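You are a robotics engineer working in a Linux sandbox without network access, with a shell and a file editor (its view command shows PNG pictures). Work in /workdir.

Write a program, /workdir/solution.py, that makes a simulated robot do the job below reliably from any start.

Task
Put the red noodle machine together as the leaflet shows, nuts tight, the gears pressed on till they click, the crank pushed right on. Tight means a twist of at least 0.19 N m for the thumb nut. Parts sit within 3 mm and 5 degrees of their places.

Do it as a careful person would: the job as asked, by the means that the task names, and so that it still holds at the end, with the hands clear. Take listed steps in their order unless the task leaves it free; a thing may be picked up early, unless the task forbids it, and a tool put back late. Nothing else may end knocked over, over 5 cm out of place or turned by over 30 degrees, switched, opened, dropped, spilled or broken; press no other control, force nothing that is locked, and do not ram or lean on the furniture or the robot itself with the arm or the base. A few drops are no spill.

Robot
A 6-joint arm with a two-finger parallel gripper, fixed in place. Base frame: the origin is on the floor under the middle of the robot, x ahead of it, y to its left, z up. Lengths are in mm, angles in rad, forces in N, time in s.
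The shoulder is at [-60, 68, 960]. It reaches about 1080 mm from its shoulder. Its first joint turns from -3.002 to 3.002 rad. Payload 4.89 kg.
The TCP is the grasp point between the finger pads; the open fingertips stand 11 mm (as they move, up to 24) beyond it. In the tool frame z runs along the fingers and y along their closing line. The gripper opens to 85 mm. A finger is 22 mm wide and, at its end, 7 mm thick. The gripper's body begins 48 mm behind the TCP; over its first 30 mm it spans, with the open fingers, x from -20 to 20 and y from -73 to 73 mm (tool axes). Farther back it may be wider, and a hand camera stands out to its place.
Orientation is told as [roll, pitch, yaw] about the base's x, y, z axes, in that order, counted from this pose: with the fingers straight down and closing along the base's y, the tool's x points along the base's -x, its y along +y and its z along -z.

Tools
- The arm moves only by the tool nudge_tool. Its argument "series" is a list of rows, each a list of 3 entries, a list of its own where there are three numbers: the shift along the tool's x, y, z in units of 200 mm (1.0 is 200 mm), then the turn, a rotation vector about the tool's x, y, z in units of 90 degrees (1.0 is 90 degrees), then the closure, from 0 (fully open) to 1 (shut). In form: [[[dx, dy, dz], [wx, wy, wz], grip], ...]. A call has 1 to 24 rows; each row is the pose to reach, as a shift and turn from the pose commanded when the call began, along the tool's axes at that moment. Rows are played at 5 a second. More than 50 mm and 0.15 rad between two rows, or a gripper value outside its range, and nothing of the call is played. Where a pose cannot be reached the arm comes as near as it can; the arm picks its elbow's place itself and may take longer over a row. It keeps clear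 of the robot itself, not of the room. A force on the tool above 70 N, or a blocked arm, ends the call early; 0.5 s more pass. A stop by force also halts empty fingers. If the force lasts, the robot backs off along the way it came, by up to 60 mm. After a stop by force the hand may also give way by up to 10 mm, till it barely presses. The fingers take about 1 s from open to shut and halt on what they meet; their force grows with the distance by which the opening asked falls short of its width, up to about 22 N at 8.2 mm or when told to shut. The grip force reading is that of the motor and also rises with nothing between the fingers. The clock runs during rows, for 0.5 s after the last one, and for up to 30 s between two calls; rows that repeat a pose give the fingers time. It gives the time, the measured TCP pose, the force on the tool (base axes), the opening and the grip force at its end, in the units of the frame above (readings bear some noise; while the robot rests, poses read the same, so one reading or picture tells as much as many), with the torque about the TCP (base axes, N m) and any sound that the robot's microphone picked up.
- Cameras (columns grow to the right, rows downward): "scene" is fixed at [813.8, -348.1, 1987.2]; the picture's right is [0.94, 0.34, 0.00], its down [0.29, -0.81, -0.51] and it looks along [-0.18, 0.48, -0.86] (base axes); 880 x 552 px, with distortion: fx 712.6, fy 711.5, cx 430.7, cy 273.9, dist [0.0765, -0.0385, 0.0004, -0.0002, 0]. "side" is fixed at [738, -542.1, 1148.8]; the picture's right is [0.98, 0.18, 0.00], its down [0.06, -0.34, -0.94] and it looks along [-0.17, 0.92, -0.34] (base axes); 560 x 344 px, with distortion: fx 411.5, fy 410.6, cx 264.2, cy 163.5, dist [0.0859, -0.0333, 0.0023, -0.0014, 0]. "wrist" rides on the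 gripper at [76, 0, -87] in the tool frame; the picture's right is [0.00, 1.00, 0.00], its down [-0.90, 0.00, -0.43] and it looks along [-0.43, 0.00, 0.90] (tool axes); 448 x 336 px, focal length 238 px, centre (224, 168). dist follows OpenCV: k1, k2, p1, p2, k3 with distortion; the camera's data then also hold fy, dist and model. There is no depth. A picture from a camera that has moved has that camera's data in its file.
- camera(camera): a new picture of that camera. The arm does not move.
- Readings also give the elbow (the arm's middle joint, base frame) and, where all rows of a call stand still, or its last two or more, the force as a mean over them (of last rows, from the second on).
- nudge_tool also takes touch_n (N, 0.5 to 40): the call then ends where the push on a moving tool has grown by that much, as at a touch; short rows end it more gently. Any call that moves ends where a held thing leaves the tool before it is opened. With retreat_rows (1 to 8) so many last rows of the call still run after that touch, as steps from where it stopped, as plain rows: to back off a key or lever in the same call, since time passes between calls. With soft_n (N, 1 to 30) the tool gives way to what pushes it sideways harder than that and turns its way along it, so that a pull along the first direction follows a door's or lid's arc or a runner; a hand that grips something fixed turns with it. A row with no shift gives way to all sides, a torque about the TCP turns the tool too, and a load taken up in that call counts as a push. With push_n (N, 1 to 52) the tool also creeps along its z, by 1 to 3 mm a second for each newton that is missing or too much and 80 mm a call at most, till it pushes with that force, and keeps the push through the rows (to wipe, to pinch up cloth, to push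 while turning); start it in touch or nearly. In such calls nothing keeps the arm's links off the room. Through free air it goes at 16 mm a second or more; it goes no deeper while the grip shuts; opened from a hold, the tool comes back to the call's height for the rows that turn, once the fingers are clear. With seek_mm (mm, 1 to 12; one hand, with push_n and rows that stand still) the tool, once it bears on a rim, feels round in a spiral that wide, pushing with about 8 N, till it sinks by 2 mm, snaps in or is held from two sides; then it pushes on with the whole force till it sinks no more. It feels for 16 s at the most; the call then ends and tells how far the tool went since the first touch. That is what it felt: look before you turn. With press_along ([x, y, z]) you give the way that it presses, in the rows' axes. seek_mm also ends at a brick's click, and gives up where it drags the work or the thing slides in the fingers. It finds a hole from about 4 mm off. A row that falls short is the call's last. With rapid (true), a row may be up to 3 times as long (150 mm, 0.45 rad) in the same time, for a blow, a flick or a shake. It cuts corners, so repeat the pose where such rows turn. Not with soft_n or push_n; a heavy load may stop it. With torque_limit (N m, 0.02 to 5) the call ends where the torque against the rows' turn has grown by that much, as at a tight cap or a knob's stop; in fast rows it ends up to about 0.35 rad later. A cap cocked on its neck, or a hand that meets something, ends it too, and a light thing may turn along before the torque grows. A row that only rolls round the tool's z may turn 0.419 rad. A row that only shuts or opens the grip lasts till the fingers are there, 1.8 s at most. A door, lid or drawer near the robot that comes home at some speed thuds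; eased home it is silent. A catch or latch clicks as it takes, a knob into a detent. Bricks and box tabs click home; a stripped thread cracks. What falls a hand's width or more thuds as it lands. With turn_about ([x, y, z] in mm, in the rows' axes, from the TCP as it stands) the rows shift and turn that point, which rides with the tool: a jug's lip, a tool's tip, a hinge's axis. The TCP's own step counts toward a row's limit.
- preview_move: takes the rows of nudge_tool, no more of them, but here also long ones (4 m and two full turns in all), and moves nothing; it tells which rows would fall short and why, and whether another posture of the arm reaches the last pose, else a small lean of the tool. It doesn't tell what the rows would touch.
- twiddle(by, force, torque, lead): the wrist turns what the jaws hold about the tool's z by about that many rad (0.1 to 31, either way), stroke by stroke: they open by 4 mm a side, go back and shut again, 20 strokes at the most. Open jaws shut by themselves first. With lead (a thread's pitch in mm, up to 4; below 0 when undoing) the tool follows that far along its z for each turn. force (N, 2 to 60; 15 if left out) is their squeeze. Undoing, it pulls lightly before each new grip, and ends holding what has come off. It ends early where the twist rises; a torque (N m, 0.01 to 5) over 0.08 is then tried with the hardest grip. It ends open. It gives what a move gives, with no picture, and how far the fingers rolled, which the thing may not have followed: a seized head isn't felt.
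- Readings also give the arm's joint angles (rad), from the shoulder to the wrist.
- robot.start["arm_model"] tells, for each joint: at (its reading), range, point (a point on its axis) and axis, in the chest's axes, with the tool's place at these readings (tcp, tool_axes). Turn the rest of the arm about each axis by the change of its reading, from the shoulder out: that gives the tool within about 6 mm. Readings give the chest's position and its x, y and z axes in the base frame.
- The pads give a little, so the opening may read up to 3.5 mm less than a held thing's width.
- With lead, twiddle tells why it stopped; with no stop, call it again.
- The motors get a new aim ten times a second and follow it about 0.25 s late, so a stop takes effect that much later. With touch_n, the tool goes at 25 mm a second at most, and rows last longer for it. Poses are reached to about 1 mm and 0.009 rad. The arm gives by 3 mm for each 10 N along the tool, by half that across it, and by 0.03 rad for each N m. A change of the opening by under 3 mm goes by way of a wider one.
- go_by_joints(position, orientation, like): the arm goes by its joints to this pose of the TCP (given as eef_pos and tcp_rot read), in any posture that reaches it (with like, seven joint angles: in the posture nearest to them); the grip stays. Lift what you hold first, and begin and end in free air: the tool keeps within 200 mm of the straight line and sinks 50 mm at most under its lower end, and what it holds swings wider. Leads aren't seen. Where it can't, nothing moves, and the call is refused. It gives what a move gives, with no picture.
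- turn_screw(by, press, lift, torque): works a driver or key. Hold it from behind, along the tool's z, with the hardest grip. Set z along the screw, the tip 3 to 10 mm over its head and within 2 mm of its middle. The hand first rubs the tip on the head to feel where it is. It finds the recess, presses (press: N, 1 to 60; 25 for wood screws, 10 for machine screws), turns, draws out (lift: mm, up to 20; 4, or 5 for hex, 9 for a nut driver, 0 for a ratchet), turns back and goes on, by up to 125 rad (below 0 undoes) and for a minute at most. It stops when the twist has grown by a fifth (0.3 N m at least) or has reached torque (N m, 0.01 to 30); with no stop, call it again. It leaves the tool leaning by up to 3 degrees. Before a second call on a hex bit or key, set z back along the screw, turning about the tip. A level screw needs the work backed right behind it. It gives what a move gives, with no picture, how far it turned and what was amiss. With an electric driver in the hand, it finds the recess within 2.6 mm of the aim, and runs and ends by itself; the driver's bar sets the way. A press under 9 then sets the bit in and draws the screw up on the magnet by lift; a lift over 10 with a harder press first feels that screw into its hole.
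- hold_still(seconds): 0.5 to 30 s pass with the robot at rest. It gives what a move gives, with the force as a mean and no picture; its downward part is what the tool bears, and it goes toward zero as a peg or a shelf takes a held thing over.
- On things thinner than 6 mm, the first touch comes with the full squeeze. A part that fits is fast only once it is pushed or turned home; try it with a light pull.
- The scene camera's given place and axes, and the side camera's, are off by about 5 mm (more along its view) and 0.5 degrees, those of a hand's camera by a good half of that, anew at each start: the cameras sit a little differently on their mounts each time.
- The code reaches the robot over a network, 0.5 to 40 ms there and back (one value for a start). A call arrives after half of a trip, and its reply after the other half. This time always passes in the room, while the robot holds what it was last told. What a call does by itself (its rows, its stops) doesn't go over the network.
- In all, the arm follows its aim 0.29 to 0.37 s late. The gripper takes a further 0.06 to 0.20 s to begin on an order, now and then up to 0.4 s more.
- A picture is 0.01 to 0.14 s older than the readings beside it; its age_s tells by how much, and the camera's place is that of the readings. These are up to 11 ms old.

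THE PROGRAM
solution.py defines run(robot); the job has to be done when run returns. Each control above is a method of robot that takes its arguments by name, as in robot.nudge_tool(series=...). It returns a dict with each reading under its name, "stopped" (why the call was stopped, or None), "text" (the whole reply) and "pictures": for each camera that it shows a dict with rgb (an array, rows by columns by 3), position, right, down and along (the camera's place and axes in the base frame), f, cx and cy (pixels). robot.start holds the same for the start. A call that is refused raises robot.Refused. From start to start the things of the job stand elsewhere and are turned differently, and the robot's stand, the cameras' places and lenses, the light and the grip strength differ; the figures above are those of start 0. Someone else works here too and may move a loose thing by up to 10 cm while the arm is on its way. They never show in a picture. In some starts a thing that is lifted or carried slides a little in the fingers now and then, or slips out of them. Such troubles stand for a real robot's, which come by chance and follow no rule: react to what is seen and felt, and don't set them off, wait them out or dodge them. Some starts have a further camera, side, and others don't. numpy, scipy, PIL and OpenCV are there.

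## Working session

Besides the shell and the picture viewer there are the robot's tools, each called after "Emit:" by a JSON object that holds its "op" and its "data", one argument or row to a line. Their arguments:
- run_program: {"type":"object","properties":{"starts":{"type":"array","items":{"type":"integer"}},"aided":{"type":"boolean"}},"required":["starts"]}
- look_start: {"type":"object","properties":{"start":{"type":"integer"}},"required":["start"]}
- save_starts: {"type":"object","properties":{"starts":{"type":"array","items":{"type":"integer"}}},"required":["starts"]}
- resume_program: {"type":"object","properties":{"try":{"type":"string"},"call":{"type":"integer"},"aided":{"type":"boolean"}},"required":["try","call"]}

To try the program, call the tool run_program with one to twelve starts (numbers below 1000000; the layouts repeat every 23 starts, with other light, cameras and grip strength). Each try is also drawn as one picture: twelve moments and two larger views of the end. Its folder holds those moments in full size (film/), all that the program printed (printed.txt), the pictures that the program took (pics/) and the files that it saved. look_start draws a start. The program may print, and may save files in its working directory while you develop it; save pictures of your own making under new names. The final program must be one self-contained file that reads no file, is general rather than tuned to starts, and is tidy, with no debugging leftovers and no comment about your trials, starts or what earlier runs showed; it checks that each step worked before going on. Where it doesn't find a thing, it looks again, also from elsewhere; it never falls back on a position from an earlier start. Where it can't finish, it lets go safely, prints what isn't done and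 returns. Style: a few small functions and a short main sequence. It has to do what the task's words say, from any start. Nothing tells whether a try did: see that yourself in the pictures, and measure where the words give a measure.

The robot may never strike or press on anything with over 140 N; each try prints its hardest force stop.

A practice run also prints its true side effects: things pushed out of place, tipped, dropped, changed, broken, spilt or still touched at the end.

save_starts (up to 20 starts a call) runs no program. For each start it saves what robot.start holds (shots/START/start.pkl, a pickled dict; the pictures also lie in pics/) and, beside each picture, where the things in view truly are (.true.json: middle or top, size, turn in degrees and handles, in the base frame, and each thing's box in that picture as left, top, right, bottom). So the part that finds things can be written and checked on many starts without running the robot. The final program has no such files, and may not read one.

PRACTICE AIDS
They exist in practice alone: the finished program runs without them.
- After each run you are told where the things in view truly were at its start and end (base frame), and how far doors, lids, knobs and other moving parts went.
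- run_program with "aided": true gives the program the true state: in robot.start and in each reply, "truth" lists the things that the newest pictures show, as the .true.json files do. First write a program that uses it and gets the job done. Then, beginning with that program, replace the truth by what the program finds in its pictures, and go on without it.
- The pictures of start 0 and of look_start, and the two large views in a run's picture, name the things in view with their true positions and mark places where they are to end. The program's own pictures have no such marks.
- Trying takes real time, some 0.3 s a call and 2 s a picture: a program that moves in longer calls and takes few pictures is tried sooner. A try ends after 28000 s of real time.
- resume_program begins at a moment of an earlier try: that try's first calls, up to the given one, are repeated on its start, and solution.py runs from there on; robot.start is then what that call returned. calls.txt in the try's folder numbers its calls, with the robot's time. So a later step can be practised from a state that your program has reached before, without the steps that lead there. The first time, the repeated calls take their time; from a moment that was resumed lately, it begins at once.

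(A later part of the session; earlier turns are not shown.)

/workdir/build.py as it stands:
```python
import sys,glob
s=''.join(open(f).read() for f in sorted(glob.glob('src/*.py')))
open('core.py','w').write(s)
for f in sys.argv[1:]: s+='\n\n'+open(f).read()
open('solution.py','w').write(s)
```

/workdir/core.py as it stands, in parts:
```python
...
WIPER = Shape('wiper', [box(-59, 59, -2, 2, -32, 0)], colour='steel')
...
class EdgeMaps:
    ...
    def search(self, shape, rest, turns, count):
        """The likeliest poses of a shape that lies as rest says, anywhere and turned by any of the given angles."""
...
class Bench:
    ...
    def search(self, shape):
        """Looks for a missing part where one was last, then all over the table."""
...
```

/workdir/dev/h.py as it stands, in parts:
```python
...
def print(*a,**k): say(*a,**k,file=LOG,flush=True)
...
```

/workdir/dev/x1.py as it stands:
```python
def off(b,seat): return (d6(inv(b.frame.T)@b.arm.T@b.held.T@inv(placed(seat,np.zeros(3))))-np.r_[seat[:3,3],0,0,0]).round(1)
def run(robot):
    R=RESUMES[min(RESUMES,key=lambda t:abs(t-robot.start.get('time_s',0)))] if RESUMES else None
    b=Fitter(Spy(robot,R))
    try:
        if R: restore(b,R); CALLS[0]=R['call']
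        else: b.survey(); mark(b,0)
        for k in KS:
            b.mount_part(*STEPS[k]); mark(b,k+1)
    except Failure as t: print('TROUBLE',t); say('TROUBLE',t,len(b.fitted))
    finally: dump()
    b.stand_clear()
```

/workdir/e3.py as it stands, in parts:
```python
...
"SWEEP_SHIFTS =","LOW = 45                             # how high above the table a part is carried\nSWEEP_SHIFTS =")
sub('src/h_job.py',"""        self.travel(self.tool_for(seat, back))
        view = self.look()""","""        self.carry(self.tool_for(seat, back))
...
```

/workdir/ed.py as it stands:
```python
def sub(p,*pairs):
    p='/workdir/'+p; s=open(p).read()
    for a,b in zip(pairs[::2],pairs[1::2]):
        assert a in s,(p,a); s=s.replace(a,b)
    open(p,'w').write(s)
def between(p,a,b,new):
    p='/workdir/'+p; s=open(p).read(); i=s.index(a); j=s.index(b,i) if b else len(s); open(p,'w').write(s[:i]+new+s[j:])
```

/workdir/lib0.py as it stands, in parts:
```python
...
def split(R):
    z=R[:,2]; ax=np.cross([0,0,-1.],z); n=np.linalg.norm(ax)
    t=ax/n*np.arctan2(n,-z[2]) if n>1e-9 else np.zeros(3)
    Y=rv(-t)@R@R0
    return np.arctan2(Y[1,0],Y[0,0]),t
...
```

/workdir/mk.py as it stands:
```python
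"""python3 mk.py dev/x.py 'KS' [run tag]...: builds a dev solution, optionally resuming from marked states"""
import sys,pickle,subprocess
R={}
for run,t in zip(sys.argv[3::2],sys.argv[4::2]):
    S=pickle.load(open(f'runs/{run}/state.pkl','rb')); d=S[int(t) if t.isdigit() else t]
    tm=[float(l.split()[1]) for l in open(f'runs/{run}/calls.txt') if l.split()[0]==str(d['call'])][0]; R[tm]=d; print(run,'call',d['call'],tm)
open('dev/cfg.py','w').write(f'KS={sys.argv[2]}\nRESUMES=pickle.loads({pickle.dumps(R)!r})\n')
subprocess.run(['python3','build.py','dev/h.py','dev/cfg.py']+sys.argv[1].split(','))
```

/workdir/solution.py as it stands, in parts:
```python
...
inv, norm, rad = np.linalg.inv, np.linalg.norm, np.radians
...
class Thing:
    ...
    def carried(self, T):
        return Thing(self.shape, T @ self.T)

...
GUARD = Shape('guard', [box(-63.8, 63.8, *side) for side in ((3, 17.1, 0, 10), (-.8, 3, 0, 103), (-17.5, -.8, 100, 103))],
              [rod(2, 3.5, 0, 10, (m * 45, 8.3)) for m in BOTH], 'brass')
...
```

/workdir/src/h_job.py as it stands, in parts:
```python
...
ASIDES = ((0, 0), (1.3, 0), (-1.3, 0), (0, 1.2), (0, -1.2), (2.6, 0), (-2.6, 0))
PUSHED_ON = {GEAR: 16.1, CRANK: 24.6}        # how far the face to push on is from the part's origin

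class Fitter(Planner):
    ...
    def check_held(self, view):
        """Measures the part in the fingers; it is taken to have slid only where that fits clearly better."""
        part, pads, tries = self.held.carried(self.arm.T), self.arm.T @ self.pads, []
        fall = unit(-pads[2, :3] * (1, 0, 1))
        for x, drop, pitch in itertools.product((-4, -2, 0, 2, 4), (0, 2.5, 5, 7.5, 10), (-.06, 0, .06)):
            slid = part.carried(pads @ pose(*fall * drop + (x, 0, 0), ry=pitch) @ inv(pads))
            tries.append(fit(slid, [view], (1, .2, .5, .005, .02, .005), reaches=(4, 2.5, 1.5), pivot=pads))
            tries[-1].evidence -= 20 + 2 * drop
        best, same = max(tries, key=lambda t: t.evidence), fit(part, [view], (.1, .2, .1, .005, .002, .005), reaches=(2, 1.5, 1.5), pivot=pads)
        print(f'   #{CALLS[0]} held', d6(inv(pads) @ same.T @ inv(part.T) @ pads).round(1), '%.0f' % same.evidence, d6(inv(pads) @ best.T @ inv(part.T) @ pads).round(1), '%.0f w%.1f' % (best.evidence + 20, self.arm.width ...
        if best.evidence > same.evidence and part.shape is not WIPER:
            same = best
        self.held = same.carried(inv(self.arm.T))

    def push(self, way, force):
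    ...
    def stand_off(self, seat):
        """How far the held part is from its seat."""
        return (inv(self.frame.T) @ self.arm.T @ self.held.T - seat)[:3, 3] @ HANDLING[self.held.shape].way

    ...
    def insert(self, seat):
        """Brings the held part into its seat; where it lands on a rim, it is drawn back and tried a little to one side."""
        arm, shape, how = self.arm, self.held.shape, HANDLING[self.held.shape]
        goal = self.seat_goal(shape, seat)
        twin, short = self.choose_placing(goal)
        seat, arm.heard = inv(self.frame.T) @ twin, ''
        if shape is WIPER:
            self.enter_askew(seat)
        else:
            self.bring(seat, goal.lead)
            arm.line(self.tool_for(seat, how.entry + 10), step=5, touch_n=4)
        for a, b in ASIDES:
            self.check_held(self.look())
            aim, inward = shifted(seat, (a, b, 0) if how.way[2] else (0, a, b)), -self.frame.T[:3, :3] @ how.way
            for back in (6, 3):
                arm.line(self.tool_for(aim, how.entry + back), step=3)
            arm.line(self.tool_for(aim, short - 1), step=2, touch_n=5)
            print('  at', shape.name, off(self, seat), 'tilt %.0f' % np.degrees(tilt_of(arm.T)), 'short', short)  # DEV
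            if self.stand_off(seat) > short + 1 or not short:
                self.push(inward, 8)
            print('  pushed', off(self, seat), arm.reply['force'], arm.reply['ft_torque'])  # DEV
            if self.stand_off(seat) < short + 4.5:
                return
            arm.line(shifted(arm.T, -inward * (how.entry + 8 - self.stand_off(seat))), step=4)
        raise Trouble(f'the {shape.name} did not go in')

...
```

```bash
cd /workdir && export OMP_NUM_THREADS=1 OPENBLAS_NUM_THREADS=1; python3 - <<'E'
from ed import *
sub('src/h_job.py',"if self.stand_off(seat) < short + 4.5:","if self.stand_off(seat) < short + (UNSEEN_SLIDE if shape is WIPER else 4.5):",
"PUSHED_ON =","UNSEEN_SLIDE = 12                            # a wiper is seen edge-on, so it may hang that much lower in the fingers than it seems\nPUSHED_ON =")
E
sed -n '/^== 16 /,/^== 17 /p' runs/026_start54/log.txt | grep -v nudge_tool | cut -c1-150;  sed -n '/^== 2 /,/^== 3 /p' runs/026_start55/log.txt | grep -v nudge_tool | cut -c1-150 | head -50; grep -B3 -A6 'gear is not' runs/026_start55/log.txt | cut -c1-150
```

```text
== 16 call 680 cpu 231
   confirm guard [-0.1 -0.1  0.5] z 4.0 0.77 0.77 [0.1 0.1 0. ]
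  take guard tilt 10 cost 0.41 (20.5, 34.5)
   confirm guard [0.1 0.1 0. ] z 4.0 0.75 0.76 [0.2 0.1 0. ]
   #697 held [ 0.  -0.  -0.   0.6  0.   0.1] 72 [ 0.  -0.1  0.1  0.5  3.7  0.2] 94 w20.8
== 16h call 697 cpu 233
   #701 held [-0.   0.1  0.  -0.1  0.  -0.1] 96 [-0.   0.1  0.2 -0.1  0.  -0.1] 110 w20.8
      frame [ 0.7  0.  -0.1] 0.49
   #704 held [-0.   0.   0.   0.  -0.  -0.1] 95 [-0.   0.   0.1  0.  -0.  -0.1] 109 w20.8
  at guard [ 0.5 -0.6 19.2  0.1 -0.2 -0.1] tilt 6 short 6.5
  pushed [ 0.4 -0.2 19.   0.2 -0.1 -0. ] [0.6, -0.8, 6.4] [0.05, 0.3, 0.01]
   #711 held [-0.   0.1  0.  -0.  -0.   0. ] 97 [-0.1  0.1  0.2 -0.  -0.   0. ] 114 w20.8
  at guard [ 0.7  0.4 18.6  0.2  0.3 -0. ] tilt 7 short 6.5
  pushed [ 0.5  0.2 18.3  0.4  0.3 -0.1] [1.9, 0.6, 6.5] [0.12, 0.26, -0.03]
   #718 held [ 0.  -0.1  0.   0.1  0.   0. ] 98 [ 0.  -0.1  0.1  0.1  0.1  0. ] 112 w20.8
  at guard [-0.8 -0.4 18.8  0.1 -0.   0. ] tilt 6 short 6.5
  pushed [-0.7 -0.9 18.4 -0.   0.1 -0.1] [1.9, 0.1, 7.6] [0.04, 0.19, -0.03]
   #725 held [ 0.1  0.1  0.   0.   0.1 -0. ] 114 [ 0.2  0.1  0.1  0.   0.1 -0. ] 118 w21.4
  at guard [-0.2  2.1 17.6  0.6  0.1 -0.1] tilt 7 short 6.5
  pushed [-0.2  1.1 17.2  0.4  0.  -0.2] [1.2, 0.3, 7.5] [0.22, 0.27, -0.05]
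   #732 held [ 0.  -0.   0.   0.1 -0.   0. ] 123 [ 0.  -0.   0.   0.1 -0.   0. ] 124 w21.4
  at guard [ 0.  -0.7 17.5  0.3  0.1 -0.1] tilt 6 short 6.5
  pushed [ 0.  -1.2 17.   0.4  0.2 -0.1] [1.0, 0.3, 7.1] [0.11, 0.27, -0.03]
   #739 held [0. 0. 0. 0. 0. 0.] 127 [ 0.  0.  0.  0. -0.  0.] 127 w21.4
  at guard [ 3.4 -0.5 17.3  0.  -0.1 -0.2] tilt 6 short 6.5
  pushed [ 3.3  0.1 17.1  0.2  0.1 -0.2] [-0.2, 0.9, 6.9] [0.05, 0.24, 0.0]
   #746 held [ 0.  -0.   0.   0.2  0.  -0. ] 126 [ 0.  -0.   0.1  0.2  0.  -0. ] 126 w21.4
  at guard [-1.9  1.4 16.5  0.6 -0.  -0.2] tilt 7 short 6.5
  pushed [-2.1  1.2 16.3  0.6  0.1 -0.2] [1.7, -0.5, 7.7] [0.17, 0.32, -0.05]
the guard did not go in; trying again
   #756 held [-0.1 -0.2 -0.   0.2 -0.1  0.1] 119 [-0.1 -0.2 -0.2  0.2 -0.1  0.1] 121 w20.9
   confirm guard [-4.5  0.6 -0.2] z 4.0 0.74 0.73 [0.1 0.2 0. ]
  take guard tilt 10 cost 0.41 (20.5, 34.5)
   confirm guard [0. 0. 0.] z 4.0 0.70 0.77 [0.5 0.  0. ]
   #777 held [ 0.  -0.1 -0.   0.2  0.   0.1] 71 [-0.1 -0.1  2.1  0.2  3.4  0.1] 108 w20.5
== 16h call 777 cpu 238
   #781 held [ 0.1  0.1  0.  -0.3  0.1 -0. ] 110 [ 0.2  0.1 -0.1 -0.3  0.2 -0.1] 115 w20.5
      frame [ 0.6 -0.  -0. ] 0.50
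   #784 held [ 0.1  0.   0.  -0.   0.1 -0.1] 116 [ 0.2  0.  -0.2 -0.   0.1 -0.1] 120 w20.5
  at guard [ 0.1  1.  16.7  0.5 -0.1 -0.3] tilt 7 short 6.5
  pushed [-0.   0.4 16.4  0.4  0.  -0.1] [1.5, 1.3, 5.6] [0.13, 0.23, -0.03]
   #791 held [ 0.   0.1 -0.   0.  -0.   0. ] 113 [ 0.   0.1 -0.1  0.   0.   0. ] 115 w20.5
  at guard [ 1.1  0.1 16.5  0.2  0.1  0.3] tilt 6 short 6.5
  pushed [ 1.2 -0.5 16.3 -0.2 -0.1 -0.1] [0.9, -0.3, 6.0] [-0.04, 0.22, 0.02]
   #798 held [-0.  -0.2 -0.   0.4 -0.   0. ] 113 [ 0.  -0.2 -0.4  0.3 -0.   0. ] 116 w20.5
  at guard [-1.4  0.9 15.7  0.5  0.2  0.1] tilt 7 short 6.5
  pushed [-1.5  0.4 15.4  0.4  0.4 -0. ] [0.2, -0.1, 5.9] [0.05, 0.2, -0.02]
   #805 held [ 0.2  0.1  0.  -0.   0.1  0.1] 103 [ 0.3  0.1 -0.3 -0.   0.1  0. ] 110 w20.5
  at guard [ 0.7  1.7 15.8  0.2 -0.2 -0.1] tilt 6 short 6.5
  pushed [ 0.2  1.2 15.6  0.1 -0.1 -0.3] [1.2, 1.6, 5.6] [0.23, 0.18, -0.11]
   #812 held [-0.   0.  -0.   0.  -0.1 -0.1] 107 [-0.   0.  -0.4  0.  -0.1 -0.1] 111 w20.5
  at guard [ 0.9 -1.  15.6 -0.1 -0.2  0.4] tilt 6 short 6.5
  pushed [ 0.6 -0.7 15.3  0.2 -0.2  0.3] [1.8, 0.3, 8.0] [0.1, 0.28, -0.06]
   #819 held [ 0.1 -0.  -0.   0.   0.1  0.1] 109 [ 0.2 -0.  -0.3  0.   0.   0.1] 111 w20.5
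  at guard [ 2.1  0.4 15.2  0.2  0.4 -0.2] tilt 6 short 6.5
  pushed [ 2.7  0.2 14.8  0.5  0.   0.4] [0.3, -0.2, 7.2] [0.03, 0.26, -0.01]
   #826 held [-0.1 -0.1 -0.   0.1 -0.1  0. ] 110 [-0.2 -0.1 -0.4  0.1 -0.1  0. ] 116 w20.5
  at guard [-2.1 -0.5 15.3  0.2 -0.  -0.1] tilt 6 short 6.5
  pushed [-2.2 -0.  15.2  0.3  0.1 -0.1] [0.5, -0.3, 7.7] [0.05, 0.21, -0.01]
the guard did not go in; trying again
   #836 held [-0.1 -0.  -0.   0.1 -0.1  0. ] 90 [-0.1  0.  -0.4  0.1 -0.1  0.1] 97 w20.5
   confirm guard [-3.9 -0.3  1.7] z 4.0 0.80 0.78 [-0. -0.  0.]
  take guard tilt 10 cost 0.41 (20.5, 34.5)
   confirm guard [0.  0.1 0. ] z 4.0 0.79 0.79 [0.1 0.1 0. ]
   #857 held [-0.  -0.1 -0.   0.2 -0.   0.1] 76 [-0.3 -0.1  0.1  0.1  3.9  0.1] 86 w20.8
== 16h call 857 cpu 242
   #861 held [ 0.   0.1  0.  -0.3  0.  -0.2] 75 [-0.   0.1  0.2 -0.4  4.  -0.1] 93 w20.8
      frame [ 0.5  0.1 -0. ] 0.48
   #864 held [ 0.   0.1  0.   0.   0.  -0.1] 79 [-0.2  0.   0.2 -0.1  3.9 -0. ] 96 w20.8
  at guard [ 0.7 -0.2  6.6 -0.  -0.1  0.1] tilt 10 short 8
  pushed [ 0.7 -0.2  6.6 -0.  -0.1  0.1] [0.4, -0.4, -0.3] [0.01, -0.01, -0.01]
  inspect 1 [0.8 0.3 0.1] 0.79
== 17 call 871 cpu 243
== 2 call 128 cpu 95
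   confirm drive roller [0.6 0.4 1.3] z 25.8 0.54 0.49 [-0.1 -0.1 -0. ]
  take drive roller tilt 3 cost 0.36 (28.2, 34.6)
   confirm drive roller [ 0.1  0.1 -0.2] z 25.6 0.52 0.46 [ 0.1 -0.1 -0. ]
   #145 held [ 0.   0.3  0.   0.   0.  -0.2] 49 [ 0.6  0.3 -0.1 -0.  -2.  -0.3] 63 w27.9
== 2h call 145 cpu 98
   #148 held [-0. -0. -0. -0. -0. -0.] 47 [ 0.9 -0.  -0.  -0.  -0.7 -0.1] 55 w27.9
      frame [ 0.3 -0.  -0.1] 0.49
   #151 held [-0.   0.1  0.   0.   0.  -0. ] 49 [ 1.1  0.1  0.  -0.  -0.6 -0.1] 57 w27.9
  at drive roller [ 0.5 -0.4 31.6 -0.2  0.1  0.4] tilt 0 short 0
  pushed [ 0.   0.1 16.9  0.1 -0.1  0. ] [-2.5, 1.9, 6.4] [-0.03, -0.01, -0.11]
   #161 held [-0.   0.1  0.   0.  -0.   0.1] -30 [ 1.6 -0.1  2.7  0.  -5.6  0. ] 12 w27.9
  at drive roller [ 1.6 -0.  20.4  0.  -0.4 -0.1] tilt 5 short 0
  pushed [ 1.2 -0.  14.7  0.2 -0.  -0.2] [-0.5, -0.2, 3.6] [0.08, 0.05, -0.05]
   #169 held [-0.   0.   0.   0.  -0.  -0.3] -11 [-1.4  0.   0.   0.  -5.2 -0.1] 19 w27.9
  at drive roller [-1.  -0.1 16.2 -0.1  0.2 -0.1] tilt 11 short 0
  pushed [-0.9 -0.  16.1 -0.1  0.2 -0.1] [-0.8, 0.6, 3.2] [0.09, 0.04, -0.04]
   #176 held [ 0.  -0.  -0.   0.  -0.  -0.1] 16 [ 0.8 -0.1 -0.4  0.  -2.8 -0. ] 26 w27.9
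  at drive roller [-0.8  0.6 17.   0.2 -0.5  0.2] tilt 10 short 0
  pushed [-0.6  0.6 16.5  0.3 -0.6  0. ] [-2.2, 0.7, 6.4] [-0.02, -0.05, -0.12]
   #183 held [-0.   0.   0.   0.  -0.  -0.1] 12 [ 0.6 -0.1 -0.3  0.  -3.1  0. ] 25 w27.9
  at drive roller [-0.4 -0.9 18.8 -0.  -0.1 -0.5] tilt 11 short 0
  pushed [-1.  -0.4 16.7  0.1  0.1 -0.3] [0.9, 3.9, 3.4] [0.07, 0.07, 0.08]
   #191 held [-0. -0.  0.  0. -0. -0.] 6 [ 0.7  0.1 -0.3  0.  -3.6 -0.1] 10 w27.9
  at drive roller [ 3.3  0.2 17.1  0.3 -0.1 -0.2] tilt 11 short 0
  pushed [ 3.6 -0.3 13.6 -0.  -0.1  0.2] [-0.2, 1.6, 5.2] [-0.01, -0.01, -0.02]
   #199 held [-0.   0.2  0.  -0.  -0.   0.1] 2 [-2.9  0.  -0.2 -0.  -4.2  0.1] 16 w27.9
  at drive roller [-1.5  0.7 23.7  0.  -0.2 -0.1] tilt 11 short 0
  pushed [-0.8  0.4 16.1  0.  -0.2 -0.1] [2.5, -4.3, 4.2] [0.02, 0.03, -0.02]
the drive roller did not go in; trying again
   #209 held [ 0.  -0.1  0.   0.1 -0.  -0.3] -0 [-1.4  0.2 -0.2  0.1 -4.4 -0.4] 23 w27.9
   confirm drive roller [-0.5  0.5  4.2] z 27.5 0.59 0.60 [-0.   0.1  0. ]
  take drive roller tilt 5 cost 0.24 (28.2, 38.2)
   confirm drive roller [ 0.3  0.1 -1.5] z 26.2 0.50 0.45 [ 0.3 -0.2 -0. ]
   #232 held [-0.   0.3 -0.  -0.   0.  -0.1] 46 [ 2.7  0.3  0.6 -0.   2.5 -0.1] 60 w27.9
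== 2h call 232 cpu 104
   #235 held [-0.  -0.  -0.  -0.   0.  -0.1] 3 [ 0.7  0.1  2.5 -0.1  4.8 -0.2] 60 w27.9
      frame [ 0.1 -0.1 -0.1] 0.53
   #238 held [ 0.  0.  0. -0.  0. -0.] 67 [ 0.3  0.  -0.2 -0.   0.4  0. ] 68 w27.9
  at drive roller [ 0.2 -0.4  1.4  0.   0.1  0. ] tilt 7 short 0
  pushed [ 0.2 -0.3  1.3  0.   0.   0. ] [-1.4, 1.2, 5.6] [0.14, 0.13, -0.01]
  inspect 1 [ 0.5 -0.1  1. ] 0.58
== 3 call 246 cpu 105
  inspect 1 [ 1.3 -0.2 -0.7] 0.63
== 14 call 641 cpu 141
   confirm gear [-5.5 -7.  -3.9] z 21.0 0.00 0.16 [-0.5 -0.3 -0. ]
the gear is not where it was; trying again
   confirm gear [0.3 0.3 0.3] z 25.0 0.44 0.52 [-0. -0.  0.]
  take gear tilt 0 cost 0.00 (18, 32)
   confirm gear [-0.1  0.1  0. ] z 25.0 0.37 0.30 [-0.2  0.5 -0. ]
   #666 held [-0.1  0.1 -0.   0.   0.   0.1] 12 [-0.5  0.1  0.3 -0.  -0.2  0.1] 17 w17.9
== 14h call 666 cpu 142
   #669 held [-0.1 -0.  -0.  -0.   0.  -0. ] 14 [-0.6 -0.  -0.2 -0.  -3.  -0. ] 18 w17.4
```

```bash
cd /workdir && cat > t72.py <<'E'
import re,glob,collections
import numpy as np
P=lambda s:np.array(s.split(),float)
for name in ('roller','guard','bar','hopper','gear','crank','nut'):
    first=collections.Counter(); bad=[]
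    for f in sorted(glob.glob('runs/02[026]_*/log.txt')):
        for blk in re.split(r'== \d+h call',open(f).read())[1:]:
            blk=blk.split('\n== ')[0]
            at=re.findall(r'at (?:\w+ )?%s \[(.*?)\] tilt (\d+) short ([\d.]+)\n(?:.*\n)*?  pushed \[(.*?)\]'%name,blk)
            if at:
                first[len(at)]+=1
                if len(at)>1 or P(at[0][0])[2]>float(at[0][2])+8: bad.append((f.split('/')[1][1:3]+f.split('/')[1][9:],[(round(P(a[0])[2]),round(P(a[3])[2])) for a in at][:4]))
    print(name,dict(first),bad[:22])
print()
for f in sorted(glob.glob('runs/02[026]_*/log.txt')):
    t=open(f).read(); m=re.search(r'take guard (tilt \d+ cost [\d.]+).*\n(?:(?!  take).*\n)*?== 16h(?:.*\n)*?  at guard',t)
    if m:
        H=re.findall(r'held \[.*?\] (-?\d+) \[(.*?)\] (-?\d+)',m[0]); o=[(int(b)-int(a),P(v)[[0,2,4]].round().astype(int).tolist()) for a,v,b in H if abs(P(v)).max()>1.5 and int(b)-int(a)>8]
        if o: print(f[5:16],m[1],o)
E
python3 t72.py
```

```text
roller {1: 133, 2: 1, 3: 1, 7: 8} [('2024', [(30, 1)]), ('2026', [(10, 1)]), ('2026', [(26, 1)]), ('2027', [(32, 1)]), ('2028', [(29, 0)]), ('2029', [(30, 1)]), ('2029', [(13, 0)]), ('2032', [(33, 2)]), ('2032', [(33, 2)]), ('2032', [(14, 0)]), ('2035', [(21, 1)]), ('2037', [(32, 1)]), ('2037', [(22, 1)]), ('2037', [(31, 0)]), ('2038', [(32, 0)]), ('2225', [(19, 2)]), ('2225', [(30, 0)]), ('2225', [(11, 0)]), ('2230', [(22, 2)]), ('2230', [(16, 0)]), ('2230', [(30, 0)]), ('2236', [(10, 0)])]
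guard {1: 19, 2: 3, 7: 2} [('2032', [(16, 16), (6, 6)]), ('2242', [(17, 7)]), ('2244', [(17, 16), (6, 6)]), ('2652', [(16, 16), (6, 6)]), ('2654', [(19, 19), (19, 18), (19, 18), (18, 17)]), ('2654', [(17, 16), (16, 16), (16, 15), (16, 16)])]
bar {1: 60, 4: 1, 2: 1} [('2024', [(5, 5), (23, 23), (4, 5), (22, 4)]), ('2037', [(21, 0)]), ('2225', [(24, 24), (23, 1)]), ('2646', [(23, 1)]), ('2648', [(23, 1)]), ('2648', [(23, 0)]), ('2652', [(13, 1)])]
hopper {1: 22} []
gear {1: 89, 3: 3, 2: 4, 5: 1, 4: 1} [('2032', [(0, 0), (1, 0), (0, -1)]), ('2033', [(1, 1), (0, 0), (-1, -1)]), ('2038', [(-1, -1), (0, 0)]), ('2038', [(0, 0), (0, 0), (0, 0), (1, 1)]), ('2225', [(0, 1), (0, 0), (0, 0)]), ('2234', [(0, 0), (1, 1)]), ('2236', [(0, -1), (1, 1)]), ('2263', [(0, 0), (0, 0), (0, 0), (2, 2)]), ('2653', [(-1, -1), (0, 1)])]
crank {1: 25, 3: 1} [('2029', [(-1, -1), (0, 0), (1, 1)])]
nut {1: 115, 2: 2} [('2029', [(14, 8)]), ('2225', [(13, 13), (6, 6)]), ('2648', [(14, 13), (7, 7)])]

020_start24 tilt 0 cost 0.05 [(20, [6, 0, -3]), (51, [6, 3, -3])]
020_start26 tilt 0 cost 0.05 [(28, [6, 0, -4]), (26, [-6, 0, 4])]
020_start28 tilt 0 cost 0.05 [(29, [6, 0, -3])]
020_start32 tilt 0 cost 0.05 [(12, [5, 3, -3])]
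022_start34 tilt 0 cost 0.05 [(17, [6, -1, -3])]
022_start36 tilt 0 cost 0.05 [(21, [6, -1, -3]), (19, [-6, 1, 3]), (15, [-6, 1, 3])]
022_start37 tilt 0 cost 0.05 [(9, [6, -1, -3])]
022_start42 tilt 0 cost 0.05 [(20, [5, 0, -2])]
026_start49 tilt 0 cost 0.05 [(13, [6, 0, -3])]
026_start54 tilt 10 cost 0.41 [(22, [0, 0, 4])]
```

```bash
cd /workdir && export OMP_NUM_THREADS=1 OPENBLAS_NUM_THREADS=1; python3 - <<'E'
from ed import *
sub('src/h_job.py',"            tries[-1].evidence -= 20 + 2 * drop\n","            tries[-1].evidence -= SLIDE_DOUBT.get(part.shape, 20) + 2 * drop\n",
"""        if best.evidence > same.evidence and part.shape is not WIPER:
            same = best
        self.held = same.carried(inv(self.arm.T))
""","""        self.held = max(same, best, key=lambda t: t.evidence).carried(inv(self.arm.T))
""",
"PUSHED_ON =","SLIDE_DOUBT = {GUARD: 45, WIPER: 1000}       # the evidence that a slide needs, where the view in the fingers is ambiguous\nPUSHED_ON =")
E
python3 build.py; python3 mk.py dev/x1.py "range(19)"; cp -r src src_old5; python3 -c "
import ast;ast.parse(open('solution.py').read())"; python3 -m pyflakes solution.py 2>&1 | head
```

```text
python3.13: No module named pyflakes
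```

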